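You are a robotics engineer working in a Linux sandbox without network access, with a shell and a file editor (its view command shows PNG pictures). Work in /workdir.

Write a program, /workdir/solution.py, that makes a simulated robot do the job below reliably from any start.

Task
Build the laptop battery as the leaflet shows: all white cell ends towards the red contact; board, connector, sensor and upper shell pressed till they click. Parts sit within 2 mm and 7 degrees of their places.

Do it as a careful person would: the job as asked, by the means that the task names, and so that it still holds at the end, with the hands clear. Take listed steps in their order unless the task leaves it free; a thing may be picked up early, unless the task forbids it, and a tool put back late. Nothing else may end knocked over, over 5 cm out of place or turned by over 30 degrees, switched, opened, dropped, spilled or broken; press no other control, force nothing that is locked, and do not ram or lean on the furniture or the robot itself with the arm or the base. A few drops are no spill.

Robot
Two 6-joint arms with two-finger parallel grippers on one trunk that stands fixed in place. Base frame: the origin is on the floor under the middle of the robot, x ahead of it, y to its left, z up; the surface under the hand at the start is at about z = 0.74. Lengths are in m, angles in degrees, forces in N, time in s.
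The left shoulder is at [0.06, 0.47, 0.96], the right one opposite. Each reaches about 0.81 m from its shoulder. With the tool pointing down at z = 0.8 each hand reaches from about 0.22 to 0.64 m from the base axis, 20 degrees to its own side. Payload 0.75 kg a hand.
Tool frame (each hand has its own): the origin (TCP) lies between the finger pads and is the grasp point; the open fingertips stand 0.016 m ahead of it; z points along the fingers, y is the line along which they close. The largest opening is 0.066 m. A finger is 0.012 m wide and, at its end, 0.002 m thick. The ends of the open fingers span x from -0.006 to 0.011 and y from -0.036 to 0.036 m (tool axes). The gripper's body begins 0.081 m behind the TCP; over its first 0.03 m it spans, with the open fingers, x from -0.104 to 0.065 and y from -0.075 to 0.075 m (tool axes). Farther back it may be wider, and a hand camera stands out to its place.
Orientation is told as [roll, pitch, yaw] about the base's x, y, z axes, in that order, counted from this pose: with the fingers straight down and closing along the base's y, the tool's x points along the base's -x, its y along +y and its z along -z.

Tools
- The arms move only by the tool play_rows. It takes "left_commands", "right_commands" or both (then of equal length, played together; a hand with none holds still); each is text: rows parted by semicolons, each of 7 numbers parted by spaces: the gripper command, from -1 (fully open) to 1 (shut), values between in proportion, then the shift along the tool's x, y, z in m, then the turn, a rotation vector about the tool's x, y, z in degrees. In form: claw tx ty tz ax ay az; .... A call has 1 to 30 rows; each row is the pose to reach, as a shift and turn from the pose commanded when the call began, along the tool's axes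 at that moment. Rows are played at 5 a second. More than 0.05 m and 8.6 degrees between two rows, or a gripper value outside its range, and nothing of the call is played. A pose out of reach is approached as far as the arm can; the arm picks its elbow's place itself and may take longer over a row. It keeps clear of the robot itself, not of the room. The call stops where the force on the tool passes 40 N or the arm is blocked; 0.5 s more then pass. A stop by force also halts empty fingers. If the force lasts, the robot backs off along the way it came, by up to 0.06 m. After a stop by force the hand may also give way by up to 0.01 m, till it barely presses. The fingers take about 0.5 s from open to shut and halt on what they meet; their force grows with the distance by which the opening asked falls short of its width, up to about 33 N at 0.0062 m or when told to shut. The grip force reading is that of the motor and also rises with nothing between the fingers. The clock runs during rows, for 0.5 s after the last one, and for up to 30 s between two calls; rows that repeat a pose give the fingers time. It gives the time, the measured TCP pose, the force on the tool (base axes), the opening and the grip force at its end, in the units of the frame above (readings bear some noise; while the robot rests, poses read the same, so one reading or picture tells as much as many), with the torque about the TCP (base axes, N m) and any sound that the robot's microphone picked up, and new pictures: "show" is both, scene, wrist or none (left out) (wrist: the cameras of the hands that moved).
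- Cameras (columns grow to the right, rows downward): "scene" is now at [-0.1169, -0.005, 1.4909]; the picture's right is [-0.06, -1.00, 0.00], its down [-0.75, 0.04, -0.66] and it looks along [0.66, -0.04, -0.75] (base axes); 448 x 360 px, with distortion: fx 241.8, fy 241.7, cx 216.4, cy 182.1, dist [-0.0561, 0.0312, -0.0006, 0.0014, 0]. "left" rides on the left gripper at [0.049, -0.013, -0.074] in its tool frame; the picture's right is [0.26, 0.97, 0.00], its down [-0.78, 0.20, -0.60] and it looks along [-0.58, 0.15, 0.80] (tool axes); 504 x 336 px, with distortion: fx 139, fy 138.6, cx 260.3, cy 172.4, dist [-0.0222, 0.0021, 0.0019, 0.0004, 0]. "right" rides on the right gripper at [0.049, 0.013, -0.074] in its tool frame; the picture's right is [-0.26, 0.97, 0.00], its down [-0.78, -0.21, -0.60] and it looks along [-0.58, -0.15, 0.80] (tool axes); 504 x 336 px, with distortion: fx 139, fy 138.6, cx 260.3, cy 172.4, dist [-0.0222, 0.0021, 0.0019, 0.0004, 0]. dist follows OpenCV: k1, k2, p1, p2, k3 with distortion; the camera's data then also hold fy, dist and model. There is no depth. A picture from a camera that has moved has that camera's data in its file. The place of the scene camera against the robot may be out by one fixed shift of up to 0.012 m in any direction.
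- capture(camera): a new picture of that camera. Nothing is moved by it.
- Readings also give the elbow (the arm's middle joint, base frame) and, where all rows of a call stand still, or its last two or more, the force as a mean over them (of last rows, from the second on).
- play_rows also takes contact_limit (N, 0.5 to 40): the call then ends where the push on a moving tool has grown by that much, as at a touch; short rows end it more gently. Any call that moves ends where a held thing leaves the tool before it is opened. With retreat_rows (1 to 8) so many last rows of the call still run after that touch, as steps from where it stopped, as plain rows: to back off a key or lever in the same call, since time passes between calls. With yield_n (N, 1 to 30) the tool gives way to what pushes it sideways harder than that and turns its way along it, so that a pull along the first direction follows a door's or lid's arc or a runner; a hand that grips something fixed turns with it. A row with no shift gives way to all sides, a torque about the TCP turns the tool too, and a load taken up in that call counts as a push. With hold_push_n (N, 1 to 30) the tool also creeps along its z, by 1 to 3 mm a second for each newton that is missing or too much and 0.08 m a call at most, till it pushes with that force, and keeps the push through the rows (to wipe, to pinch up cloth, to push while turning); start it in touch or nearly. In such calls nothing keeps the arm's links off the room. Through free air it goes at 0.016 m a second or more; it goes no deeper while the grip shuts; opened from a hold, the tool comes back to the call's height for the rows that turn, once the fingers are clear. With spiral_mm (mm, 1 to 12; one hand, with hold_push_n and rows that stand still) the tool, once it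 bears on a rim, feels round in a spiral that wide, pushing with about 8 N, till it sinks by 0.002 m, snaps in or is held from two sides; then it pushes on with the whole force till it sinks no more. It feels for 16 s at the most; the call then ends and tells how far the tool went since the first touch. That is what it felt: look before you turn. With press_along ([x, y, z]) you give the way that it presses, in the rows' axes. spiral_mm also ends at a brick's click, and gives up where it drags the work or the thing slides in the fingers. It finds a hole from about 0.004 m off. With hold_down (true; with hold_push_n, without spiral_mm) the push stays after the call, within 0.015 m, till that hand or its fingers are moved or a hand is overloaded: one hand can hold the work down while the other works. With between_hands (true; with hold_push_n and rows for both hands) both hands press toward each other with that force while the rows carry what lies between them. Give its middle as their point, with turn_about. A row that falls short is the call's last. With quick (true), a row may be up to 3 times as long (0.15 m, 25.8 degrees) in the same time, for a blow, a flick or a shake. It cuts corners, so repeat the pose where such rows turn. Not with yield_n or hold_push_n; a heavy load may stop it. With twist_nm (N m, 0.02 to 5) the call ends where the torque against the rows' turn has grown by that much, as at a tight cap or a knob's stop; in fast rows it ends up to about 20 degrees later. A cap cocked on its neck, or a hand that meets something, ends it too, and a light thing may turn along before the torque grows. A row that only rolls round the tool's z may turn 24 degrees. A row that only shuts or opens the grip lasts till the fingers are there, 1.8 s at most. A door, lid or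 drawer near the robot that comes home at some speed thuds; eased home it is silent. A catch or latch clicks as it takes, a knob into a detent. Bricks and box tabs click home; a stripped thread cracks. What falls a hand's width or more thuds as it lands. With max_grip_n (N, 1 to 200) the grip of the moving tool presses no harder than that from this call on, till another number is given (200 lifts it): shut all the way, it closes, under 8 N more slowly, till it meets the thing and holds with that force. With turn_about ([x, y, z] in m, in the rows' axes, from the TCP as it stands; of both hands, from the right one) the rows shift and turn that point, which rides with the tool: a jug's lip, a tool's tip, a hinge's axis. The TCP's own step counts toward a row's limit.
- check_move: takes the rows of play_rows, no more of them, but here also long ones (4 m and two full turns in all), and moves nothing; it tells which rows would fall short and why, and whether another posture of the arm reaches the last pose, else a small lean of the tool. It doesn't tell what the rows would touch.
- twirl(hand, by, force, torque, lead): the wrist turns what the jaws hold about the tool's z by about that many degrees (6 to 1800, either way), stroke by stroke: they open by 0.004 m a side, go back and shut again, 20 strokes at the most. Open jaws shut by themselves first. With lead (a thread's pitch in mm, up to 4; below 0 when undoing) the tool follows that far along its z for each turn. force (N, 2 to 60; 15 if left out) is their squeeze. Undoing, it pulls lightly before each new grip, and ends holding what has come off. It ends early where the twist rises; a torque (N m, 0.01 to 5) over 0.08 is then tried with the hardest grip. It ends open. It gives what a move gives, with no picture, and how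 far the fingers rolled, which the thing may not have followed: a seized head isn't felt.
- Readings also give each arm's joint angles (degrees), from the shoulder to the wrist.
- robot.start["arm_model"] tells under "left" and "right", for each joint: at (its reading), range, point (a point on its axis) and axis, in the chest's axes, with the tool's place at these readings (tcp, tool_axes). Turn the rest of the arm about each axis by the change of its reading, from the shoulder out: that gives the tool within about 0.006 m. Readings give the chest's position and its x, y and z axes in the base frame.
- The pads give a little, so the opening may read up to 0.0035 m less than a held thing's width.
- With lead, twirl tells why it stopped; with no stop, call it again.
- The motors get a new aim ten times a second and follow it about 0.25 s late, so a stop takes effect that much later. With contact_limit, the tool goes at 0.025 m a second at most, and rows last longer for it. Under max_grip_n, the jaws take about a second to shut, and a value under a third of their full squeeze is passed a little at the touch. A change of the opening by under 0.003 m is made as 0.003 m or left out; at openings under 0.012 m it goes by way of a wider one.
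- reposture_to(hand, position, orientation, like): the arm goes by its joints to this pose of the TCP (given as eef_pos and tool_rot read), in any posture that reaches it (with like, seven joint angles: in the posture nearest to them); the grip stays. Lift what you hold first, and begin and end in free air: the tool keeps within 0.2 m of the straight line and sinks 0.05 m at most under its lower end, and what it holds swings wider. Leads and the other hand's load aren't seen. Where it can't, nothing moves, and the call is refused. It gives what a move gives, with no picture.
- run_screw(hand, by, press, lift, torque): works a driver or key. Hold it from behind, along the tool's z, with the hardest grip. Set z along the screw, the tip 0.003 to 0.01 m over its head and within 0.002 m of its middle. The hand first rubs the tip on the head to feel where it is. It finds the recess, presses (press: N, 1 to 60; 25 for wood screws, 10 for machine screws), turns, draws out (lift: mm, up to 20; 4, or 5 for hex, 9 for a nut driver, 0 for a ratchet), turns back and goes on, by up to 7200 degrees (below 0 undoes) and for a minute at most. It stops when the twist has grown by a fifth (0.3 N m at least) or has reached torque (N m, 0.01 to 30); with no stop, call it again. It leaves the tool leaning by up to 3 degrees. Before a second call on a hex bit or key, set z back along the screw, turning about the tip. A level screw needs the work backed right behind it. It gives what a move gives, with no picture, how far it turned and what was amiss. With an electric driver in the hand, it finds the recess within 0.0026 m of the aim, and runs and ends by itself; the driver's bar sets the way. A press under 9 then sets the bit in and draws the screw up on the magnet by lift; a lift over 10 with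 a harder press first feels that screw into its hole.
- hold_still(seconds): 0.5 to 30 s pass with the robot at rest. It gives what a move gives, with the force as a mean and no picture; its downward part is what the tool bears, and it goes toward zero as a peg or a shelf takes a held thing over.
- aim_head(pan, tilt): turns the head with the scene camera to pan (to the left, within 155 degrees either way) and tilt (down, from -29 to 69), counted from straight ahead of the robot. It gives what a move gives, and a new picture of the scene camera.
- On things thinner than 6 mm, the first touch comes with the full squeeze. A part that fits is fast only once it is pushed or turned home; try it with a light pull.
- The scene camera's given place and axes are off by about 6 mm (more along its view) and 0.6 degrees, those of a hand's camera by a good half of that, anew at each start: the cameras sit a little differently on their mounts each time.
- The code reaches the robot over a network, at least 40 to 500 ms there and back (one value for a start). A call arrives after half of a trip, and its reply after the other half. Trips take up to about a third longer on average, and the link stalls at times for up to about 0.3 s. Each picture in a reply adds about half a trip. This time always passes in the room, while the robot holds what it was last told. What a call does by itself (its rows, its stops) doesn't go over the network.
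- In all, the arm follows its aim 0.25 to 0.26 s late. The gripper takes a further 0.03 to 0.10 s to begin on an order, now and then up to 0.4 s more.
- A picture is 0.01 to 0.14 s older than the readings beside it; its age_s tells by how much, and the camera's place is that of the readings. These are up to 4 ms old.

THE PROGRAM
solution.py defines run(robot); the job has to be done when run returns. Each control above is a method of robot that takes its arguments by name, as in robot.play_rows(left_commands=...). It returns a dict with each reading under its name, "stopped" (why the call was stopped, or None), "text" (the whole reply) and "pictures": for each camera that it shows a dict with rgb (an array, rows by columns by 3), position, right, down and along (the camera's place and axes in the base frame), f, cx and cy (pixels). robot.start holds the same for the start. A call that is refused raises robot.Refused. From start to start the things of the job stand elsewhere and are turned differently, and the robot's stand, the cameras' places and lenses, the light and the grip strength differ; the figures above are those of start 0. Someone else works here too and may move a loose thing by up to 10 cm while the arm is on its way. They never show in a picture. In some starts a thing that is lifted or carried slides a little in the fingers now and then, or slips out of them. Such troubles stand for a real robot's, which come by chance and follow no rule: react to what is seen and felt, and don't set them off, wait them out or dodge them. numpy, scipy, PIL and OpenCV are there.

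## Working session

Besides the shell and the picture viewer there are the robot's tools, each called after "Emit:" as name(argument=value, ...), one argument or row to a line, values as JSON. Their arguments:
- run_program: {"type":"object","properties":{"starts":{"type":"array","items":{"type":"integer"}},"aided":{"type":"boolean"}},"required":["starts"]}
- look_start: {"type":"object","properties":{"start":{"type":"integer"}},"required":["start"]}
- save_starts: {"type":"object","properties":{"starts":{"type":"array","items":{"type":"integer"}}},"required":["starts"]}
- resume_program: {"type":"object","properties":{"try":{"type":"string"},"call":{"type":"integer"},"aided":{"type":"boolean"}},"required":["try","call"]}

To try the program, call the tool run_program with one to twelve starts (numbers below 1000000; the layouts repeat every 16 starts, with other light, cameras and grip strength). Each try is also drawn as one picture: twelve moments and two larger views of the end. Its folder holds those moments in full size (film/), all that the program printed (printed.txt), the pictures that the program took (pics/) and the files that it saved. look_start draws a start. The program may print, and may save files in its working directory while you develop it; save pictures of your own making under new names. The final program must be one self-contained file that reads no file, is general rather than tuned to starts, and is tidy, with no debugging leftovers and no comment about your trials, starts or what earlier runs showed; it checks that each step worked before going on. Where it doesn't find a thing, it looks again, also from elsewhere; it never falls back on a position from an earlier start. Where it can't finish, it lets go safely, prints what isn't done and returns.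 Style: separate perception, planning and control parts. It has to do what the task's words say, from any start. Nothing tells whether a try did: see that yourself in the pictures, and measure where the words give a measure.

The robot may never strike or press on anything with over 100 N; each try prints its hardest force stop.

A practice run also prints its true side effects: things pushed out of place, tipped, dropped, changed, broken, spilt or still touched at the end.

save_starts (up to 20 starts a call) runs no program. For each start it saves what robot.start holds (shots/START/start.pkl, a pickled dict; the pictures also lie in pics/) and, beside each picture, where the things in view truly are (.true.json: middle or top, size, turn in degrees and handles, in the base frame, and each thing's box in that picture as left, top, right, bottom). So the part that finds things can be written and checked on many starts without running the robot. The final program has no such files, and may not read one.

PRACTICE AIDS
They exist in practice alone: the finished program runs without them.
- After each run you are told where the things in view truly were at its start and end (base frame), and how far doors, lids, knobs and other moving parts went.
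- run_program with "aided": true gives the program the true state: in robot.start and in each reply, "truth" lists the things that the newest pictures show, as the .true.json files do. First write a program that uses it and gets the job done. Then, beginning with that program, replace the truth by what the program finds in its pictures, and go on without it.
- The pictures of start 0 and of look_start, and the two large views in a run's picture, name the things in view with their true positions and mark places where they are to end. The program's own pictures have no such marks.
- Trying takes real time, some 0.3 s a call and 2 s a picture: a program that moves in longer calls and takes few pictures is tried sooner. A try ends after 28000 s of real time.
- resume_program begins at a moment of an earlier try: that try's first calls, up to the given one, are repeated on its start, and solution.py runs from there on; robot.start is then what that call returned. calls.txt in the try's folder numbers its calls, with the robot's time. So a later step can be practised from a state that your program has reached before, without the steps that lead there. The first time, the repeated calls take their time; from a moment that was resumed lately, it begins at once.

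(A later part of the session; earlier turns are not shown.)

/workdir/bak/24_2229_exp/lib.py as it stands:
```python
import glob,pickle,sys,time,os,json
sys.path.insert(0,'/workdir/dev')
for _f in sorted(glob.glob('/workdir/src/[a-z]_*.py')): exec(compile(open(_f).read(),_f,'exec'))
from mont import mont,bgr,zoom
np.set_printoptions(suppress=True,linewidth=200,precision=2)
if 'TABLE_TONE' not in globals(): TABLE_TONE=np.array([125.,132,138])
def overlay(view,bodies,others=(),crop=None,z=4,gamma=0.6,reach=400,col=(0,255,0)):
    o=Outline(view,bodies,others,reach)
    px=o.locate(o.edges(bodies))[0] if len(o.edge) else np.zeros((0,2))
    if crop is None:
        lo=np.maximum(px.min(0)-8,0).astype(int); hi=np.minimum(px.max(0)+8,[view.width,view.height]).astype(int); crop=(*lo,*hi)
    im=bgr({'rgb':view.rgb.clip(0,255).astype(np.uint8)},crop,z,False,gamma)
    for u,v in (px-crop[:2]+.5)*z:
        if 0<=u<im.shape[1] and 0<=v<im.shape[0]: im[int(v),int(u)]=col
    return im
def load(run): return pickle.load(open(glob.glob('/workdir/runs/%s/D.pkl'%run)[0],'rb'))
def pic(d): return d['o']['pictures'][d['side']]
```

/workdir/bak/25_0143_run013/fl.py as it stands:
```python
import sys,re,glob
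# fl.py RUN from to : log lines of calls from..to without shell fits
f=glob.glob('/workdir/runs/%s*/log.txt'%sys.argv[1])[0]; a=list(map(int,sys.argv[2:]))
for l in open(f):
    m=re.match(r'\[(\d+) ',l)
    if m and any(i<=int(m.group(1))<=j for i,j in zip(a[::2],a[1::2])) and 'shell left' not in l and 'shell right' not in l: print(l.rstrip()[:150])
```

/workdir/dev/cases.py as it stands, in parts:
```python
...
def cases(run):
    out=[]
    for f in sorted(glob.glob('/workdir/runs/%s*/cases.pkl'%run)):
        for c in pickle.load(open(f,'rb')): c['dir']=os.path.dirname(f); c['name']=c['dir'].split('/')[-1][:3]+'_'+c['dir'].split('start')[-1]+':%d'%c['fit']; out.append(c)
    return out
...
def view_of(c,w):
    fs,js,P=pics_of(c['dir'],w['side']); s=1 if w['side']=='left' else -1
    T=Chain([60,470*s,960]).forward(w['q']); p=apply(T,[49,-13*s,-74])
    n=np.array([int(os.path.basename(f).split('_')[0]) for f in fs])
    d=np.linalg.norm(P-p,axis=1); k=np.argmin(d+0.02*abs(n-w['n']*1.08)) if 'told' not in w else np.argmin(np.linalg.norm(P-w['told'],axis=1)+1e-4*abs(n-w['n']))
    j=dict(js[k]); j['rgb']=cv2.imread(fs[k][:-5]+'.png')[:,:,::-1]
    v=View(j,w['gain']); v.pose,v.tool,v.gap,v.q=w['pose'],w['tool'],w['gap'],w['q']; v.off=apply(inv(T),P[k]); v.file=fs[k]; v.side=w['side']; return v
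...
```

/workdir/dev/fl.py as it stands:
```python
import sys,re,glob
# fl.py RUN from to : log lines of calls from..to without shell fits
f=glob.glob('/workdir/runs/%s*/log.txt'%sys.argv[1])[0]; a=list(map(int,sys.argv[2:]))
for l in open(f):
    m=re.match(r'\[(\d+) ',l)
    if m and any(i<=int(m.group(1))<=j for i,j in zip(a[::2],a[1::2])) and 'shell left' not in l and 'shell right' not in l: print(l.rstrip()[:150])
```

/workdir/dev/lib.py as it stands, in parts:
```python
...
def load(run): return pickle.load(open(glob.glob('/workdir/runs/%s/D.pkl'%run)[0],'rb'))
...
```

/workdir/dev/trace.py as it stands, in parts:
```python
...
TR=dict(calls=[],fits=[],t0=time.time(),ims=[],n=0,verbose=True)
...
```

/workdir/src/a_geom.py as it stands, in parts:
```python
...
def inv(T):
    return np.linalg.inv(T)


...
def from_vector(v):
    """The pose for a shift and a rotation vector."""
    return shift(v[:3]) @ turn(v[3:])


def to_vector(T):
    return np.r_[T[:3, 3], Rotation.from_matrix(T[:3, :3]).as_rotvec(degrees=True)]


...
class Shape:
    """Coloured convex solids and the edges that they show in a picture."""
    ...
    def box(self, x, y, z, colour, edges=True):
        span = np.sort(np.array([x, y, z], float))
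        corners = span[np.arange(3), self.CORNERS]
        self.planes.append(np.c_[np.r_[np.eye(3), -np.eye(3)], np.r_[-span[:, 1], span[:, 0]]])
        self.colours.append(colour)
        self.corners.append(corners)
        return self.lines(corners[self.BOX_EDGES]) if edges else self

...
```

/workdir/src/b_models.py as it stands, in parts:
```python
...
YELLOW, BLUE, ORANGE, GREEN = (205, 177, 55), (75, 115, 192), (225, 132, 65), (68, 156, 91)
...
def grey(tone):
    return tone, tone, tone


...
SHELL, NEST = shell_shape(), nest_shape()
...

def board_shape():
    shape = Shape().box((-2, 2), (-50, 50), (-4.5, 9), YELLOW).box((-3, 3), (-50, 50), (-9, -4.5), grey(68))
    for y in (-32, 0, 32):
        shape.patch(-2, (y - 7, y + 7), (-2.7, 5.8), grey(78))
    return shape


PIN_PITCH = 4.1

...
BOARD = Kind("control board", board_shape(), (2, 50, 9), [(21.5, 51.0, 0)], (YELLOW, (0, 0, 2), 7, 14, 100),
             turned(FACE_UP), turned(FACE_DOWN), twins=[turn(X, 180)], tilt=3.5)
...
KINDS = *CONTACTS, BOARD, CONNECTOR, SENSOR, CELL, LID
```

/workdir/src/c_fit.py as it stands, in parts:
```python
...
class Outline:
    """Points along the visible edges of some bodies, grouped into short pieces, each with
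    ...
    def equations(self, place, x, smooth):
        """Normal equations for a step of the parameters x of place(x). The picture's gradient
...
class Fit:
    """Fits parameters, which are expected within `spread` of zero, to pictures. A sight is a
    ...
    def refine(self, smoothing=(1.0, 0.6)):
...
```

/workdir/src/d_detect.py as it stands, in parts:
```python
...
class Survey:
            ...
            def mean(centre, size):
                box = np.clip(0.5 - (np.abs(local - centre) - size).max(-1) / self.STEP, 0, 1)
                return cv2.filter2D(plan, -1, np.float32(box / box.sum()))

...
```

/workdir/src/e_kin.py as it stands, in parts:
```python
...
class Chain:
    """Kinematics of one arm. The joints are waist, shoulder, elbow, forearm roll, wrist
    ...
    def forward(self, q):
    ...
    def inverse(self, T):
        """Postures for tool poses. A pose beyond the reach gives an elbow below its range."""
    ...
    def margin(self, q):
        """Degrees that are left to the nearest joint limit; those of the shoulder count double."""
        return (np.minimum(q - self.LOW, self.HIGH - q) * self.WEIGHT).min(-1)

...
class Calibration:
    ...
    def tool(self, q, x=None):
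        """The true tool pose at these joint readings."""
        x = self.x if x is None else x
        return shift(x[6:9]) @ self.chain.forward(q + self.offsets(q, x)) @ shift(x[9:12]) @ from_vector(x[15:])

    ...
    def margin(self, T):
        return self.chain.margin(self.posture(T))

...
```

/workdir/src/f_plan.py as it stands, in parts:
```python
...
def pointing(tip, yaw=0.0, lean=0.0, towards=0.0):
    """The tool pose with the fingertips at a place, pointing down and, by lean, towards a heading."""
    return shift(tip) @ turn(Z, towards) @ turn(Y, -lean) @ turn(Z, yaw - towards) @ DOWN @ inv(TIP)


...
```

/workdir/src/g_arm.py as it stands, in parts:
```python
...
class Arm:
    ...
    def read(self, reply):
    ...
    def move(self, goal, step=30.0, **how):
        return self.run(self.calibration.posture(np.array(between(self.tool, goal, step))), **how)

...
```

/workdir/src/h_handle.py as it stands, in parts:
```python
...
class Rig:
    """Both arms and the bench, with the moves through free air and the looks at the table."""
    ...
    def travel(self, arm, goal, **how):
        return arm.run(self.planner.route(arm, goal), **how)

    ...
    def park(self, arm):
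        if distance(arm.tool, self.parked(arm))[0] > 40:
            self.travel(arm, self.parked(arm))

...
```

View /workdir/v/a.png

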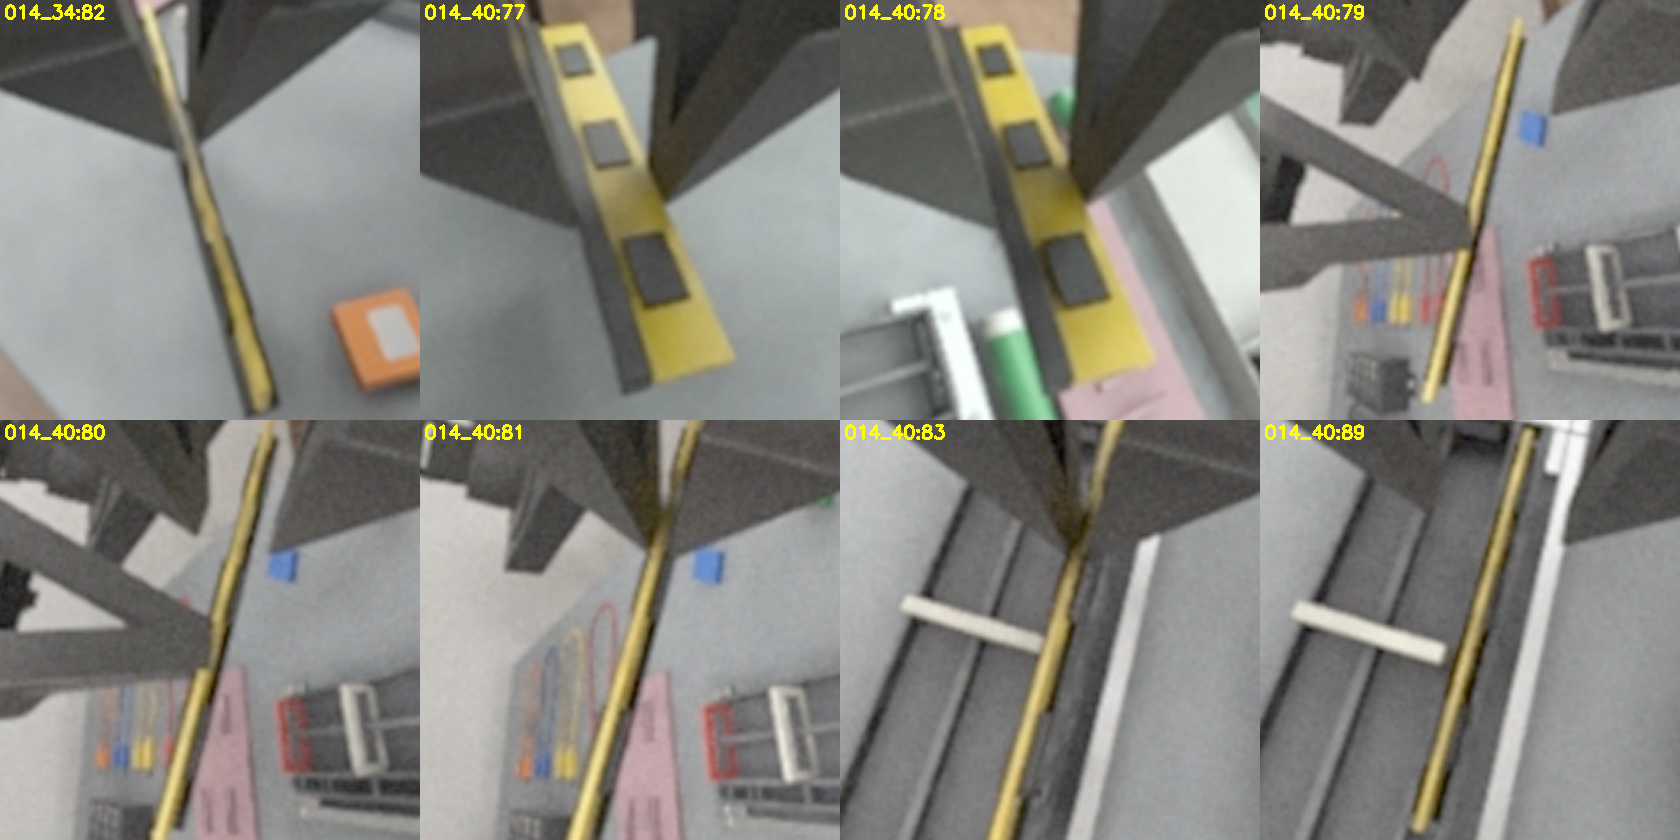

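```bash
cd /workdir && cat > dev/t.py <<'EOF'
from lib import *
for run,t0,t1 in (('014_start36',1080,1110),('014_start42',775,830)):
    C=pickle.load(open('/workdir/runs/%s/calls.pkl'%run,'rb')); print(run)
    for side,cmd,q,way,free,t,F,gap,op in C:
        if t0<t<t1: print('%.0f'%t,side[0],cmd.round(1),q.round(1),'%.0f'%np.linalg.norm(F[:3]))
EOF
dev/py dev/t.py | cut -c1-140; python3 dev/fl.py 014_start42 340 356 | grep -v "pins"|head -30; grep -n -i -E "short|reach|block" runs/014_start42/calls.txt runs/014_start36/calls.txt | head
```

```text
014_start36
1084 r [ 19.6 -13.4 121.9  -2.   71.4 -15.2] [ 37.8  18.7  44.7  22.9 115.3 100.7] 19
1084 r [ 19.6 -13.4 121.9  -2.   71.4 -15.2] [ 37.8  18.7  44.6  22.9 115.3 100.6] 19
1090 r [34.8 46.6 66.4  1.4 66.9 25.9] [ 28.8  35.6  12.8  29.8 125.8 122.5] 9
1092 r [34.1 51.8 69.1 -2.6 59.5 11.3] [ 32.3  20.6  54.   24.6 106.9  97.9] 5
1093 r [33.7 34.5 71.4 10.5 80.4 53.4] [ 29.   34.7  11.9  34.9 124.9 130.3] 6
1097 r [34.6 54.9 68.8 -3.1 55.5 11. ] [33.8 20.5 73.2 15.  89.7 64.2] 14
1100 r [34.9 55.8 68.2 -3.6 54.5 10.4] [ 32.4  32.7  12.8  31.1 124.5 130.2] 6
1100 r [33.4 32.4 65.1 13.1 85.5 66.8] [ 32.3  33.9  11.2  31.7 125.7 131. ] 5
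1104 r [35.1 56.4 68.7 -4.2 53.9  9.9] [39.2 18.9 83.  10.7 80.  51.9] 6
1107 r [35.1 56.9 68.2 -4.7 53.4  9.3] [39.5 19.2 83.4 10.2 78.8 51. ] 4
014_start42
776 r [ 37.   58.3  50.6  40.5  49.3 -73.1] [ 36.8  60.3  51.3  40.   49.2 -73.3] 24
777 r [ 36.7  60.4  49.7  40.5  49.9 -73.6] [ 36.7  60.7  50.8  40.7  49.8 -74.1] 15
778 r [ 37.   60.4  49.6  39.9  49.4 -73. ] [ 36.7  60.8  50.6  40.5  49.6 -73.7] 11
780 r [ 37.   61.6  49.3  40.2  48.6 -74. ] [ 36.7  61.3  50.3  40.6  48.8 -74.2] 23
782 r [ 37.   58.4  49.3  39.5  50.  -72.7] [ 36.9  60.5  50.2  39.5  50.  -72.9] 3
784 r [ 36.8  60.5  49.2  39.7  50.  -72.9] [ 36.8  61.3  49.5  39.7  50.2 -73. ] 17
786 r [ 36.8  58.5  50.1  39.4  49.6 -72.9] [ 36.8  61.   50.3  39.5  49.6 -73.4] 24
787 r [ 36.8  58.5  49.4  39.8  50.  -72.6] [ 36.8  60.8  50.4  39.6  49.6 -73. ] 12
788 r [ 36.8  60.3  49.3  39.8  50.1 -72.9] [ 36.8  60.8  50.3  39.8  49.8 -72.9] 10
790 r [ 36.8  61.5  49.1  40.3  49.1 -73.8] [ 36.7  61.5  49.8  40.1  49.4 -73.3] 22
792 r [ 37.1  58.1  50.5  39.5  50.1 -72.8] [ 37.1  60.1  51.2  39.6  49.6 -73.1] 24
794 r [ 36.7  60.9  48.   39.2  51.7 -71.9] [ 36.9  61.1  49.4  38.9  51.1 -72.1] 22
796 r [ 36.6  62.3  47.7  40.1  50.7 -73. ] [ 36.7  62.1  48.5  40.2  50.6 -72.8] 11
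798 r [ 36.6  59.2  48.2  39.3  52.1 -71.8] [ 36.7  61.3  49.1  39.4  51.6 -72.4] 16
800 r [ 36.5  61.8  46.3  39.2  53.2 -71.3] [ 36.7  61.7  48.3  39.4  52.3 -72.1] 19
801 r [ 36.4  62.   45.9  39.1  53.3 -71.2] [ 36.7  61.7  48.3  39.4  52.2 -71.8] 20
802 r [ 36.4  62.1  45.6  39.   53.5 -71.1] [ 36.6  62.1  47.9  39.4  52.3 -71.7] 18
804 r [ 36.4  62.1  45.5  39.   53.6 -71.2] [ 36.6  62.5  46.9  39.1  52.7 -71.3] 16
806 r [ 36.4  63.2  46.2  39.8  52.4 -72.4] [ 36.5  63.5  46.6  39.3  52.5 -72.1] 4
808 r [ 35.7  60.7  47.2  39.2  52.3 -72.9] [ 36.4  62.9  47.6  39.5  52.2 -73. ] 16
809 r [ 36.9  64.5  41.4  32.9  56.1 -66.5] [ 37.4  64.5  42.7  33.3  55.7 -66.8] 18
811 r [ 35.1  60.8  47.3  39.1  52.4 -73. ] [ 36.4  62.7  48.1  39.5  51.8 -73.7] 28
812 r [ 36.4  64.6  41.5  32.5  56.1 -66.7] [ 37.4  64.4  42.6  33.1  55.7 -66.5] 22
814 r [ 34.5  60.8  47.3  38.5  52.4 -73.2] [ 36.4  62.6  47.8  39.2  52.2 -73.5] 24
815 r [ 35.7  64.6  41.6  31.9  56.2 -66.8] [ 37.5  64.1  43.2  33.1  55.4 -67. ] 22
817 r [ 36.2  60.2  46.   39.6  53.6 -71.7] [ 36.2  62.4  46.6  39.4  53.7 -72. ] 18
820 r [ 36.5  60.2  46.4  39.1  53.  -71.8] [ 36.2  62.4  46.7  38.9  53.3 -71.7] 16
821 r [ 36.6  60.1  46.6  39.6  52.8 -71.9] [ 36.4  62.4  46.8  38.9  53.1 -71.8] 19
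822 r [ 36.6  60.1  46.7  39.7  52.7 -72. ] [ 36.5  62.2  47.3  39.7  52.7 -72.5] 25
824 r [ 36.3  62.1  45.8  39.3  53.5 -71.6] [ 36.3  62.3  47.   39.4  53.2 -71.6] 14
826 r [ 36.4  63.3  45.7  40.   51.9 -72.7] [ 36.3  63.1  46.5  40.1  52.2 -72.7] 21
827 r [ 36.7  59.4  47.9  39.5  52.9 -72. ] [ 36.7  61.6  48.6  39.4  52.2 -72.2] 20
[342 788] hover toe 12.1 heel 18.0 back 2.4 across 0.7
[343 790] dip toe 8.8 heel 14.9 back 3.5 across 2.5 wanted 1.7
[344 792]  fit 126 held connector agr 0.29 len 163 [0.0 -0.2 -0.1 1.0 -0.2 -0.4] share 0.51 [0.0 -4.0]
[344 792]    truth held err [0.5 -0.2 -0.8] tool [0.7 -0.5 0.5] start off 0.9 tilt 10
[345 794] hover toe 12.6 heel 18.3 back 2.5 across -1.1
[346 796] dip toe 8.8 heel 15.1 back 4.9 across 2.1 wanted 1.7
[347 798]  fit 128 held connector agr 0.24 len 163 [-0.0 -0.1 -0.0 0.6 -0.1 -0.1] share 0.50 [0.0 -2.4]
[347 798]    truth held err [0.4 0.1 -0.1] tool [-0.0 -0.4 0.1] start off 0.4 tilt 10
[351 804] hover toe 11.4 heel 17.3 back 3.7 across 0.7
[352 806] dip toe 2.5 heel 8.3 back 2.4 across 1.1 wanted 1.7
[353 808] slide toe 3.0 heel 8.8 back -0.0 across 1.1
[354 809] heel toe 4.2 heel 7.6 back -0.4 across 0.8
[355 811] slide toe 3.6 heel 9.3 back -0.2 across 1.3
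[356 812] heel toe 5.3 heel 8.6 back -0.4 across 1.1
```

```bash
cd /workdir && cat > dev/t.py <<'EOF'
from lib import *
for f in sorted(glob.glob('/workdir/runs/014*/calls.pkl')):
    C=pickle.load(open(f,'rb')); bad={'left':0,'right':0}; last={}
    for i,(side,cmd,q,way,free,t,F,gap,op) in enumerate(C):
        b=np.abs((cmd-q)/[4,5,4,8,5,8]).max()>1
        if b and not bad[side]:
            print(f.split('/')[-2],'%.0f'%t,side[0],'from',last[side].round(0),'cmd',cmd.round(1),'q',q.round(1),'%.0f'%np.linalg.norm(F[:3]),free)
        bad[side]=b; last[side]=q
EOF
dev/py dev/t.py | cut -c1-200; head -c 600 runs/014_start36/calls.txt; grep -n -E "^ *(48[0-9]|47[0-9])" runs/014_start36/calls.txt | head
```

```text
014_start36 252 r from [ 74.  44.  79. -35.  62. -76.] cmd [ 74.1  48.5  79.4 -37.6  56.9 -72.1] q [ 74.1  43.   79.6 -35.8  61.9 -76. ] 5 False
014_start39 404 r from [ 82.  37.  81. -26.  60. -53.] cmd [58.9 37.3 75.4  4.5 66.1 46.9] q [57.6 36.8 80.3  6.8 62.7 49.9] 15 True
014_start39 421 r from [65. 44. 72.  3. 63. 78.] cmd [65.6 49.3 67.3  0.4 63.3 63.9] q [64.5 47.9 71.3  2.8 60.8 67.6] 12 True
014_start39 434 r from [64. 47. 69.  2. 64. 67.] cmd [ 44.9  36.6  78.7  25.8  48.8 102.6] q [ 43.2  35.2  86.1  29.3  44.1 102.9] 14 True
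014_start39 686 r from [  76.   46.   61.   -8.   80. -104.] cmd [ 26.1  -8.9 105.   -0.7  84.5 -21.7] q [ 24.  -12.7 112.7   1.5  82.1 -18.7] 9 True
014_start39 738 r from [ 77.  30.  85. -16.  52. -20.] cmd [ 16.1  -9.  114.6   0.5  74.2  11.6] q [ 13.5 -13.1 123.    3.   71.8  13.7] 8 True
014_start42 836 r from [  34.   69.   21.  138.   85. -133.] cmd [  52.6   69.8   21.  -144.3  124.  -119. ] q [  46.5   70.6   22.6  174.9  124.5 -135.7] 15 True
014_start45 528 l from [-45.  22. 114. -93.  32. 127.] cmd [-22.7 -19.1 116.6   2.1  81.2   9.2] q [-42.9  20.1 114.6 -83.1  37.3 114.8] 2 True
014_start45 539 r from [ 53.  38.  73.  13.  54. 127.] cmd [ 52.6  34.4  70.6  12.8  56.8 128.1] q [ 60.2  34.5  70.3  16.4  54.4 128.6] 23 False
014_start45 582 r from [ 25. -21. 120.   0.  78.  -8.] cmd [ 55.   55.4  44.  -15.3  69.5   8.3] q [ 60.   55.3  41.6 -13.5  70.4   9.3] 22 True
014_start45 636 r from [ 22. -20. 121.  -1.  78.  -9.] cmd [ 53.2  56.4  44.3 -16.7  69.7   7.7] q [ 58.3  55.6  43.1 -14.7  70.1   8.9] 22 True
014_start45 652 r from [ 15. -13. 126.  -1.  67.  15.] cmd [ 6.4 15.8 87.6 -5.9 76.9 11. ] q [ 9.7 14.3 92.2 -1.8 74.1 10. ] 12 True
014_start45 701 r from [ 22. -19. 120.  -2.  80.  -7.] cmd [ 51.5  56.8  43.2 -17.3  69.9   7.3] q [ 56.3  56.5  41.1 -14.9  70.5   7.8] 23 True
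014_start45 716 r from [ 15. -13. 126.  -1.  67.  15.] cmd [ 6.1 16.  86.9 -6.1 77.1 11.3] q [10.1 14.2 92.6 -1.8 73.6 11. ] 12 True
1 0.9 s reposture_to
2 3.5 s play_rows
3 4.5 s reposture_to
4 7.5 s play_rows
5 7.8 s capture
6 10.8 s play_rows
7 13.2 s play_rows
8 16.1 s play_rows
9 18.6 s play_rows
10 22.7 s play_rows
11 27.3 s play_rows
12 32.3 s play_rows
13 35.6 s play_rows
14 40.6 s play_rows
15 43.0 s play_rows
16 47.1 s play_rows
17 57.0 s play_rows
18 58.5 s play_rows
19 60.5 s play_rows
20 63.0 s play_rows
21 65.8 s play_rows
22 68.2 s play_rows
23 73.3 s play_rows
24 77.8 s play_rows
25 81.6 s play_rows
26 86.6 s play_rows
27 89.0 s play_rows
28 93.8 s play_rows
29 97.4 s play_rows
30 107.1 s play_rows
31 108.4 470:470 1130.8 s play_rows
471:471 1132.2 s play_rows
472:472 1135.2 s play_rows
473:473 1137.2 s play_rows
474:474 1142.0 s play_rows
475:475 1145.1 s play_rows
476:476 1149.9 s play_rows
477:477 1153.3 s play_rows
478:478 1155.6 s play_rows
479:479 1158.6 s play_rows
```

```bash
cd /workdir && cat > dev/t.py <<'EOF'
from lib import *
ch=Chain([0,0,0])
for run,t0,t1 in (('014_start36',238,300),('014_start39',385,425),('014_start42',827,842)):
    C=pickle.load(open('/workdir/runs/%s/calls.pkl'%run,'rb')); print(run)
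    for side,cmd,q,way,free,t,F,gap,op in C:
        if t0<t<t1 and side=='right': print('%.0f'%t,cmd.round(1),(q-cmd).round(1),'%.0f'%np.linalg.norm(F[:3]),(ch.forward(q)-ch.forward(cmd))[:3,3].round(0),int(free))
EOF
dev/py dev/t.py | tr -s ' ' | cut -c1-140
```

```text
014_start36
239 [ 59.3 36.4 100.5 -48.8 35.3 -87.6] [ 0.2 0.4 0.5 0.6 0.5 -0.5] 10 [-4. -5. -6.] 0
241 [ 59.3 36.4 100.5 -48.8 35.3 -87.6] [ 0.1 0.5 0.2 0.8 0.6 -0.7] 9 [-3. -4. -6.] 1
243 [ 59.3 31.6 100.9 -45. 38.3 -92.3] [0.2 1.7 0.2 0. 0.2 0.1] 14 [ -4. -5. -15.] 1
246 [ 74.2 44.8 79.6 -36. 60.2 -74.8] [-0.1 -1.7 0.3 1. 2. -1.8] 10 [-1. -5. 13.] 1
248 [ 74.1 47.4 78.5 -37. 57.9 -73. ] [-0.1 -3.8 0.7 1.6 3.9 -3.1] 12 [-1. -7. 30.] 1
252 [ 74.1 48.5 79.4 -37.6 56.9 -72.1] [-0.1 -5.5 0.1 1.8 4.9 -3.9] 5 [ 1. -2. 48.] 0
253 [ 74.1 48.5 79.4 -37.6 56.9 -72.1] [-0.1 -5.5 0.1 1.8 5. -3.9] 5 [ 1. -2. 48.] 0
254 [ 74. 42.7 79.1 -36.7 60.9 -75.2] [-0.1 -2.9 -0.9 2.1 5.2 -4.6] 7 [-2. -7. 29.] 0
256 [ 74. 42.7 79.1 -36.7 60.9 -75.2] [-0.1 -3. -1. 2.2 5.3 -4.6] 8 [-2. -7. 30.] 1
258 [ 74.7 37.4 76.9 -34.8 66.9 -79.4] [-0.3 -1.3 -3.2 1.2 6.1 -4.3] 7 [ 2. -5. 28.] 0
260 [ 75.4 33.7 71.8 -33.9 74.4 -83.3] [-0.2 0.3 -5.8 1.1 7. -4.8] 5 [ 2. -2. 26.] 1
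266 [ 18.6 -14.6 114.5 -1.8 80.6 -12.5] [ 0.7 0.3 -9.1 -0.5 9.7 0.1] 10 [ 2. 2. 46.] 1
267 [ 18.6 -14.6 114.5 -1.8 80.6 -12.5] [ 0.6 0.2 -9. -0.3 9.7 0.1] 9 [ 2. 2. 46.] 1
279 [ 18.6 -14.6 114.5 -1.8 80.6 -12.5] [ 0.5 0.1 -8.9 -0.3 9.8 0.1] 2 [ 1. 2. 46.] 1
281 [ 18.8 -13.3 97.5 -2.5 96.2 -11.5] [ 0.3 2.2 -11.4 -0.3 10. -0. ] 11 [-0. 1. 48.] 0
284 [ 18.2 -14.9 115.1 -1.3 80. -13.1] [ 0.6 0.4 -9.5 -0.5 10.3 0.5] 10 [ 2. 2. 48.] 1
014_start39
396 [67.1 45.9 51.8 -0.5 79.2 3.8] [ 0.3 0.7 -0.2 0. 0.7 -0.2] 19 [-4. -1. -6.] 1
399 [ 84.4 34.7 82.9 -27.7 58.4 -56.5] [-2.2 2. -2.4 1.6 1.4 3.7] 17 [16. -1. -8.] 1
404 [58.9 37.3 75.4 4.5 66.1 46.9] [-1.3 -0.5 4.9 2.4 -3.4 2.9] 15 [ -3. -15. -19.] 1
406 [50.2 37.6 73.6 15.8 68.4 83.7] [-1.4 -1.3 7.1 2.7 -5. 1.7] 10 [ -6. -17. -21.] 1
409 [ 20.8 -16.9 115.4 1.4 82.1 -11.4] [-1.9 -5.2 7.6 2.3 -1. 3.9] 8 [-32. -12. -16.] 1
419 [65.8 45.4 69. 0.8 65.3 75.1] [-1. -0.9 3.2 2.3 -2. 3.2] 12 [-1. -9. -7.] 1
421 [65.6 49.3 67.3 0.4 63.3 63.9] [-1.1 -1.4 4. 2.4 -2.5 3.7] 12 [ -2. -11. -6.] 1
422 [65.5 50. 66.8 0.2 64.1 63.2] [-1.1 -0.8 3.2 2.4 -2.3 3.4] 4 [-1. -8. -7.] 1
423 [65.5 47.9 66.4 0.1 64.5 62.9] [-1. 0.7 3.5 2.3 -2.6 3.6] 8 [ -3. -13. -23.] 1
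425 [65.4 51.2 66.2 0.1 62.6 62.7] [-1. -1.4 3.7 2.3 -2.5 3.8] 12 [-2. -9. -4.] 0
014_start42
827 [ 36.7 59.4 47.9 39.5 52.9 -72. ] [-0.1 2.2 0.7 -0. -0.7 -0.2] 20 [ -4. -6. -29.] 1
833 [ 34.5 69.8 21. 138.8 85.7 -133.1] [-0.1 -0.7 0.2 -0.8 -0.4 0.2] 31 [-1. 1. 5.] 1
836 [ 52.6 69.8 21. -144.3 124. -119. ] [ -6.2 0.8 1.6 319.2 0.5 -16.8] 15 [-43. 39. 18.] 1
841 [ 53.1 69.8 21. -144.5 124. -118.2] [ -6.2 0.1 2.3 319.4 0.5 -17. ] 17 [-43. 38. 21.] 1
```

```bash
cd /workdir && grep -h -i -o -E ".{0,100}(short|itself|trunk).{0,200}" runs/*/printed.txt runs/*/log.txt 2>/dev/null | sed -E 's/[0-9.-]+/N/g' | sort | uniq -c | sort -rn | head -12 | cut -c1-330; cat > dev/t.py <<'EOF'
from lib import *
D=load('012_start16'); 
def walk(o,d=0):
    if isinstance(o,dict):
        for k,v in o.items():
            if k=='text': print(v[:1500]); return True
            if walk(v): return True
    if isinstance(o,list):
        for v in o:
            if walk(v): return True
print(walk(D))
S=pickle.load(open('/workdir/shots/0/start.pkl','rb')); print(S.keys()); print(S['arm_model'])
EOF
dev/py dev/t.py | cut -c1-900
```

```text
None
dict_keys(['stopped', 'text', 't', 'left_eef_pos', 'left_tool_rot', 'left_wrist_force', 'left_wrist_torque', 'left_finger_gap', 'left_finger_force', 'left_joint angles', 'left_elbow', 'right_eef_pos', 'right_tool_rot', 'right_wrist_force', 'right_wrist_torque', 'right_finger_gap', 'right_finger_force', 'right_joint angles', 'right_elbow', 'chest position', 'chest axes', 'head pan, tilt', 'pictures', 'arm_model'])
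{'left': {'at': [53.27, 22.86, 0.0, 63.48, -0.06, 94.53, 53.07], 'range': [[-175.0, 175.0], [-104.0, 70.0], [0.0, 0.0], [2.0, 178.0], [-175.0, 175.0], [-105.0, 126.0], [-175.0, 175.0]], 'point': [[0.06, 0.47, -0.048], [0.06, 0.47, 0.0], [0.06, 0.47, 0.0], [0.1625, 0.3326, 0.2533], [0.2819, 0.1726, 0.2661], [0.3415, 0.0927, 0.2724], [0.3407, 0.094, 0.1677]], 'axis': [[0.0, 0.0, -1.0], [0.8015, 0.598, 0.0], [0.0, 0.0, 0.0], [0.8015, 0.598, 0.0], [-0.5968, 0.7999, -0.0638], [0.8015, 0.5981, 0.001], [0.0083, -0.0127, 0.9999]], 'slides': [False, False, False, False, False, False, False], 'tcp': [0.34, 0.0952, 0.0727], 'tool_axes': [[-1.0, 0.0026, 0.0075], [0.0027, 0.9999, 0.0127], [-0.0075, 0.0127, -0.9999]]}, 'right': {'at': [36.08, 12.15, 0.0, 80.11, 0.07, 88.7, 35.83], 'range': [[-175.0, 175.0], [-104.0, 70.0], [0.0, 0.0], [2.0, 178.0], [-175.0, 175.0], [-105.0, 126.0], [-175.0, 175.0]], '
```

```bash
cd /workdir && cat > dev/board1.py <<'EOF'
from cases import *
P0=np.array([1.0,2.5,7.0,-2.7,5.8,-4.5,32.0,3.0]); names='plate chip chiplen z0 z1 rail pitch railw'.split()
def shape(p):
    s=Shape().box((-p[0],p[0]),(-50,50),(p[5],9),YELLOW).box((-p[7],p[7]),(-50,50),(-9,p[5]),grey(68))
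    for y in (-p[6],0,p[6]):
        for k in (-1,1): s.box((k*p[0],k*p[1]),(y-p[2],y+p[2]),(p[3],p[4]),grey(78))
    return s
C=[c for c in cases('014') if KINDS[c['kind']] is BOARD and c['true'] and np.linalg.norm(c['T'][:3,3]-c['true']['at'])<3.2 and len(c['views'])==1]
print(len(C)); V=[view_of(c,c['views'][-1]) for c in C]; Ts=[c['T'] for c in C]; p=P0
for it in range(4):
    HH,gg,ag=np.eye(8)*4,4*(P0-p),[]
    for i,(c,v) in enumerate(zip(C,V)):
        T0=Ts[i]; S=shape(p); oth=v.hand+[(SHELL,c['shell'])]+[(KINDS[k].shape,T) for k,T in c['others']]
        f=Fit([(v,lambda x:[(S,T0@from_vector(x))],oth)],[1,1,1,2,2,2]).refine(); T1=Ts[i]=T0@from_vector(f.x); ag.append(f.agreement)
        pl=lambda x:[(shape(p+x[6:]),T1@from_vector(x[:6]))]
        o=Outline(v,pl(np.zeros(14)),oth)
        if len(o.edge)<50: continue
        H,g=o.equations(pl,np.zeros(14),0.6); A=H[:6,:6]+np.eye(6)*.5; K=H[6:,:6]@np.linalg.inv(A)
        HH=HH+H[6:,6:]-K@H[:6,6:]; gg=gg+g[6:]-K@g[:6]
    p=p+1.3*np.linalg.solve(HH,gg); print(dict(zip(names,p.round(2))),'agr %.3f'%np.mean(ag))
for tag in 'lying','held','offered':
    E=np.array([[*(T[:3,3]-c['true']['at'])@v.tool[:3,:3],*(c['T'][:3,3]-c['true']['at'])@v.tool[:3,:3]] for c,v,T in zip(C,V,Ts) if c['tag']==tag]); print(tag,len(E),E.mean(0),E.std(0))
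EOF
time dev/py dev/board1.py
```

```text
89
{'plate': np.float64(0.96), 'chip': np.float64(2.59), 'chiplen': np.float64(6.9), 'z0': np.float64(-2.31), 'z1': np.float64(5.99), 'rail': np.float64(-4.38), 'pitch': np.float64(32.06), 'railw': np.float64(3.19)} agr 0.276
{'plate': np.float64(0.97), 'chip': np.float64(2.6), 'chiplen': np.float64(6.9), 'z0': np.float64(-2.26), 'z1': np.float64(6.01), 'rail': np.float64(-4.36), 'pitch': np.float64(32.06), 'railw': np.float64(3.24)} agr 0.281
{'plate': np.float64(0.97), 'chip': np.float64(2.6), 'chiplen': np.float64(6.9), 'z0': np.float64(-2.26), 'z1': np.float64(6.01), 'rail': np.float64(-4.36), 'pitch': np.float64(32.06), 'railw': np.float64(3.25)} agr 0.280
{'plate': np.float64(0.96), 'chip': np.float64(2.62), 'chiplen': np.float64(6.89), 'z0': np.float64(-2.26), 'z1': np.float64(6.01), 'rail': np.float64(-4.36), 'pitch': np.float64(32.06), 'railw': np.float64(3.26)} agr 0.279
lying 31 [ 0.04  0.07 -0.3   0.09  0.17 -0.09] [0.83 0.85 0.99 0.8  0.79 1.13]
held 53 [-0.19  0.17  0.33 -0.24  0.22  0.66] [0.65 0.65 1.05 0.65 0.69 1.42]
offered 5 [-0.09 -0.5  -0.7  -0.29 -0.24 -0.29] [0.88 0.41 0.86 0.69 0.36 1.43]
real	0m45.086s
user	0m43.295s
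sys	0m0.380s
```

```bash
cd /workdir && python3 - <<'EOF'
import re
s=open('src/b_models.py').read()
a=s.index('def board_shape'); b=s.index('PIN_PITCH = ')
s=s[:a]+'''CHIPS = -32.0, 0.0, 32.0


def board_shape():
    shape = Shape().box((-1, 1), (-50, 50), (-4.4, 9), YELLOW).box((-3.1, 3.1), (-50, 50), (-9, -4.4), grey(68))
    for k, y in itertools.product((-1, 1), CHIPS):
        shape.box((k, 2.55 * k), (y - 6.9, y + 6.9), (-2.2, 6), grey(78))
    return shape


'''+s[b:]
open('src/b_models.py','w').write(s)
EOF
cat > dev/t.py <<'EOF'
from cases import *
C=[c for c in cases('014') if c['true']]
for k,kind in enumerate(KINDS):
  for tag in 'lying','held','offered':
    cs=[c for c in C if c['kind']==k and c['tag']==tag]
    if not cs: continue
    E=np.array([(c['T'][:3,3]-c['true']['at'])@c['views'][-1]['tool'][:3,:3] for c in cs]); ok=np.linalg.norm(E,axis=1)<3.5
    te=np.array([abs(np.degrees(np.arccos(abs(c['T'][2,2]).clip(0,1)))-min(c['true']['tilt'],180-c['true']['tilt'])) for c in cs])
    print('%-15s %-7s n %3d bad %2d unseen(ok) %2d'%(kind.name,tag,len(cs),(~ok).sum(),sum(o and not c['seen'] for o,c in zip(ok,cs))),E[ok].mean(0),E[ok].std(0),'tilt',np.percentile(te[ok],[50,90,100]).round(1))
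for r in sorted({c['dir'] for c in C}):
    print(r[-2:],end=' ')
    for side in 'left','right':
      for tag in 'lying','held':
        E=np.array([(c['T'][:3,3]-c['true']['at']) for c in C if c['dir']==r and c['tag']==tag and c['views'][-1]['side']==side and np.linalg.norm(c['T'][:3,3]-c['true']['at'])<3.5 and KINDS[c['kind']] is not BOARD])
        print(side[0],tag[0],'%2d z %4.1f±%.1f '%(len(E),E[:,2].mean(),E[:,2].std()) if len(E) else '  -           ',end='|')
    print()
EOF
dev/py dev/t.py
```

```text
minus contact   lying   n  65 bad 12 unseen(ok)  3 [-0.27 -0.14 -0.58] [0.81 1.21 0.84] tilt [0.5 0.9 2.1]
minus contact   held    n  83 bad  4 unseen(ok)  0 [-0.01  0.22 -0.23] [1.   0.58 0.96] tilt [0.8 1.6 3.1]
bridge contact  lying   n 184 bad 73 unseen(ok)  1 [ 0.18  0.11 -1.18] [0.75 0.64 0.87] tilt [0.2 0.6 5.8]
bridge contact  held    n 155 bad  1 unseen(ok) 39 [ 0.45  0.11 -1.  ] [0.84 0.68 0.93] tilt [ 0.7  2.3 10.4]
bridge contact  offered n   2 bad  0 unseen(ok)  0 [0.34 0.37 1.52] [0.18 0.37 0.59] tilt [4.2 4.6 4.8]
plus contact    lying   n  65 bad 26 unseen(ok)  2 [ 0.12 -0.05 -0.44] [0.6  0.7  0.64] tilt [ 0.3  0.6 89.7]
plus contact    held    n  52 bad  0 unseen(ok)  3 [0.05 0.06 0.11] [0.63 0.63 0.55] tilt [0.9 2.8 5.8]
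control board   lying   n  65 bad 18 unseen(ok) 12 [0.06 0.21 0.15] [0.76 0.7  1.22] tilt [1.7 3.4 5.4]
control board   held    n  69 bad 13 unseen(ok) 29 [-0.26  0.2   0.8 ] [0.63 0.68 1.5 ] tilt [ 1.3  4.1 14.9]
control board   offered n  16 bad  5 unseen(ok)  2 [-0.38 -0.01  0.11] [0.72 0.69 1.19] tilt [ 1.1 19.  20.6]
connector       lying   n  33 bad  1 unseen(ok)  0 [ 0.36 -0.17 -0.2 ] [0.7  0.67 1.04] tilt [1.4 2.6 8.3]
connector       held    n 168 bad 23 unseen(ok) 47 [-0.31 -0.03  1.12] [0.7  0.57 1.23] tilt [0.8 2.4 6.2]
connector       offered n  28 bad 11 unseen(ok)  0 [-0.47 -0.13  1.6 ] [0.42 0.56 0.95] tilt [0.6 2.2 3.9]
heat sensor     lying   n  11 bad  6 unseen(ok)  0 [ 0.92 -0.19 -2.43] [0.88 0.79 0.51] tilt [0.3 0.8 1. ]
heat sensor     held    n  25 bad  0 unseen(ok)  0 [0.04 0.22 0.59] [0.57 0.53 1.11] tilt [1.3 1.9 4. ]
heat sensor     offered n  38 bad  3 unseen(ok)  0 [0.73 0.87 1.52] [0.79 0.53 0.82] tilt [1.8 3.4 4.4]
battery cell    lying   n   2 bad  0 unseen(ok)  0 [ 0.97 -0.99  0.13] [0.03 0.73 1.12] tilt [1.2 1.8 2. ]
34 l l   -           |l h   -           |r l 12 z  1.2±0.5 |r h 20 z  0.9±0.8 |
35 l l  7 z  1.2±1.0 |l h 28 z -0.2±1.5 |r l 16 z  1.4±0.8 |r h 18 z  0.6±0.7 |
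36 l l 14 z  0.2±1.0 |l h 29 z  1.0±1.2 |r l  2 z -1.3±0.4 |r h  2 z -0.9±0.3 |
37 l l  7 z  1.0±0.5 |l h 28 z -0.9±0.7 |r l 19 z  0.8±0.9 |r h 19 z  0.6±0.9 |
38 l l 10 z  1.0±1.0 |l h 28 z -0.9±1.5 |r l  9 z  0.2±0.5 |r h 11 z -0.4±1.2 |
39 l l  4 z  0.9±0.3 |l h 10 z -0.2±0.7 |r l  7 z  0.9±0.5 |r h  6 z  0.5±0.8 |
40 l l  3 z  0.2±0.5 |l h  6 z -0.6±1.0 |r l 12 z  1.2±0.8 |r h 45 z  0.0±0.9 |
41 l l  5 z -0.8±1.1 |l h  7 z -0.2±1.0 |r l 32 z  0.9±0.6 |r h 43 z  0.6±1.1 |
42 l l 11 z  1.2±0.9 |l h 19 z  0.6±1.3 |r l 13 z  0.6±0.9 |r h 25 z -0.3±0.7 |
43 l l 13 z  1.3±0.5 |l h 17 z  0.5±0.7 |r l 14 z  0.4±0.9 |r h  8 z -0.3±1.1 |
44 l l  1 z  2.1±0.0 |l h 11 z  1.6±1.1 |r l 14 z  0.7±1.0 |r h 52 z -1.2±1.4 |
45 l l  3 z  0.5±0.2 |l h  6 z -0.5±0.9 |r l 14 z  0.6±1.3 |r h 17 z  0.2±0.8 |
```

```bash
cd /workdir && cat > dev/e7.py <<'EOF'
def run(robot):
    rig=Rig(robot); TR['robot']=robot
    for arm in rig.arms: rig.park(arm)
    rs=np.random.default_rng(int(abs(robot.start['right_eef_pos'][0])*1e4)); out=[]; arm=rig.arms[1]
    rig.travel(arm,pointing([380,-150,900],0))
    while len(out)<450:
        T=pointing(rs.uniform((200,-300,745),(430,250,960)),rs.uniform(-180,180),rs.uniform(0,60),rs.uniform(-100,130))
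        q=arm.chain.inverse(T)
        if arm.chain.margin(q)<2 or (T[:3,3]-200*T[:3,2])[0]>300: continue
        v=to_vector(inv(arm.command)@T)
        try: r=robot.check_move(right_commands="-1 %.5f %.5f %.5f %.3f %.3f %.3f"%(*v[:3]/1000,*v[3:])); txt=r['text']
        except robot.Refused as e: txt='REFUSED '+str(e)
        out.append((T,q,txt))
    pickle.dump(out,open('D.pkl','wb'))
    for k in range(3): print(out[k][2][:500])
    print(arm.reply['text'])
    rig.travel(arm,pointing([270,5,850],70,25,0))
    arm.move(pointing([240,5,790],70,30,0)); print(arm.reply['text'],arm.reply['stopped'])
    arm.move(pointing([200,5,790],70,30,0)); print(arm.reply['text'],arm.reply['stopped'])
EOF
dev/build dev/e7.py
```

```text
(no output)
```

Emit:
run_program(
  starts=[0],
  aided=true,
)

```text
start 0: the program ran to its end; ended at 173 s after 458 calls; force stops 0; side effects: none; picture: runs/015_start0/film.png
truly, at the start (base frame, m): minus contact middle [0.356, -0.234, 0.755], turned -92.0 degrees; bridge contact middle [0.354, -0.282, 0.755], turned -92.0 degrees; bridge contact middle [0.422, -0.237, 0.755], turned -92.0 degrees; plus contact middle [0.42, -0.285, 0.755], turned -92.0 degrees; battery cell middle [0.295, 0.164, 0.749], turned -115.0 degrees; battery cell middle [0.345, -0.05, 0.749], turned 151.0 degrees; battery cell middle [0.45, 0.186, 0.755], turned 93.0 degrees; battery cell middle [0.659, 0.077, 0.749], turned -94.0 degrees; battery cell middle [0.324, 0.027, 0.749], turned 70.0 degrees; battery cell middle [0.614, 0.176, 0.752], turned -45.0 degrees; control board middle [0.363, -0.311, 0.749], turned -174.0 degrees; connector middle [0.298, -0.125, 0.743], turned -122.0 degrees; heat sensor middle [0.658,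 -0.179, 0.743], turned 39.0 degrees; upper battery shell middle [0.581, -0.06, 0.747], turned -84.0 degrees; contact rest middle [0.447, -0.262, 0.745], turned -92.0 degrees; wide red plug middle [0.45, -0.36, 0.744], turned -90.0 degrees
truly, at the end (base frame, m): minus contact middle [0.356, -0.234, 0.755], turned -92.0 degrees; bridge contact middle [0.354, -0.282, 0.755], turned -92.0 degrees; bridge contact middle [0.422, -0.237, 0.755], turned -92.0 degrees; plus contact middle [0.42, -0.285, 0.755], turned -92.0 degrees; battery cell middle [0.295, 0.164, 0.749], turned -115.0 degrees; battery cell middle [0.345, -0.05, 0.749], turned 151.0 degrees; battery cell middle [0.45, 0.186, 0.755], turned 93.0 degrees; battery cell middle [0.659, 0.077, 0.749], turned -94.0 degrees; battery cell middle [0.324, 0.027, 0.749], turned 70.0 degrees; battery cell middle [0.614, 0.176, 0.752], turned -45.0 degrees; control board middle [0.363, -0.311, 0.749], turned -174.0 degrees; connector middle [0.298, -0.125, 0.743], turned -122.0 degrees; heat sensor middle [0.658, -0.179, 0.743], turned 39.0 degrees; upper battery shell middle [0.581, -0.06, 0.747], turned -84.0 degrees; lower battery shell middle [0.448, -0.04, 0.746], turned -90.0 degrees; cell rest middle [0.472, 0.168, 0.745], turned -89.0 degrees
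e: 0.0
left_joint angles: [20.2, -17.3, 0.0, 117.3, 0.1, 80.5, -9.6]
left_elbow: [0.03, 0.4811, 1.2639]
right_eef_pos: [0.3808, -0.1517, 0.9193]
right_tool_rot: [0.2, 0.0, 0.1]
right_wrist_force: [-7.8, -7.2, 0.6]
right_wrist_torque: [-0.11, 0.21, 0.0]
right_finger_gap: 0.066
right_finger_force: 0.0
right_joint angles: [44.7, 22.0, 0.0, 86.9, 0.1, 71.1, 44.5]
right_elbow: [0.1792, -0.3518, 1.216]
right joints allow a turn about the tool's z of: [130.0, -220.0]
chest position: [-0.0001, -0.0001, 0.9599]
chest axes: [[1.0, 0.0, 0.0], [0.0, 1.0, 0.0], [0.0, 0.0, 1.0]]
head pan, tilt: [-3.2, 48.5]
t: 171.7
left_eef_pos: [0.3041, 0.3798, 1.0134]
left_tool_rot: [-0.2, 0.0, -29.7]
left_wrist_force: [0.6, -0.5, 0.1]
left_wrist_torque: [-0.01, 0.02, 0.0]
left_finger_gap: 0.066
left_finger_force: 0.1
left_joint angles: [20.1, -17.8, 0.0, 117.6, 0.2, 80.4, -9.7]
left_elbow: [0.0269, 0.482, 1.2638]
right_eef_pos: [0.2472, 0.0072, 0.8288]
right_tool_rot: [-26.3, -8.4, 71.9]
right_wrist_force: [0.0, 1.7, 4.0]
right_wrist_torque: [-0.16, 0.1, -0.16]
right_finger_gap: 0.066
right_finger_force: 0.1
right_joint angles: [78.8, 38.0, 0.0, 82.8, -32.2, 58.8, 25.8]
right_elbow: [0.1052, -0.2432, 1.1599]
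right hand out of reach, approached as far as the arm can: row 2 (row 2: the arm would meet the robot's body; short by 0.008 m and 1.0 degrees)
right joints allow a turn about the tool's z of: [150.0, -200.0]
chest position: [-0.0001, -0.0001, 0.9599]
chest axes: [[1.0, 0.0, 0.0], [0.0, 1.0, 0.0], [0.0, 0.0, 1.0]]
head pan, tilt: [-3.2, 48.5] None
t: 172.8
left_eef_pos: [0.3041, 0.3798, 1.0134]
left_tool_rot: [-0.2, 0.0, -29.7]
left_wrist_force: [-0.3, -0.1, 0.3]
left_wrist_torque: [0.0, 0.02, 0.01]
left_finger_gap: 0.066
left_finger_force: 0.2
left_joint angles: [20.1, -17.8, 0.0, 117.6, 0.2, 80.4, -9.7]
left_elbow: [0.0269, 0.482, 1.2638]
right_eef_pos: [0.2465, 0.006, 0.8273]
right_tool_rot: [-26.3, -8.2, 71.8]
right_wrist_force: [1.0, 3.3, 2.5]
right_wrist_torque: [-0.15, 0.05, -0.13]
right_finger_gap: 0.066
right_finger_force: 0.0
right_joint angles: [78.9, 38.0, 0.0, 83.0, -32.2, 58.7, 26.0]
right_elbow: [0.1052, -0.2432, 1.1599]
right hand out of reach, approached as far as the arm can: row 1 (row 1: the arm would meet the robot's body; short by 0.016 m and 1.0 degrees)
right joints allow a turn about the tool's z of: [150.0, -30.0]
chest position: [-0.0001, -0.0001, 0.9599]
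chest axes: [[1.0, 0.0, 0.0], [0.0, 1.0, 0.0], [0.0, 0.0, 1.0]]
head pan, tilt: [-3.2, 48.5] None
```

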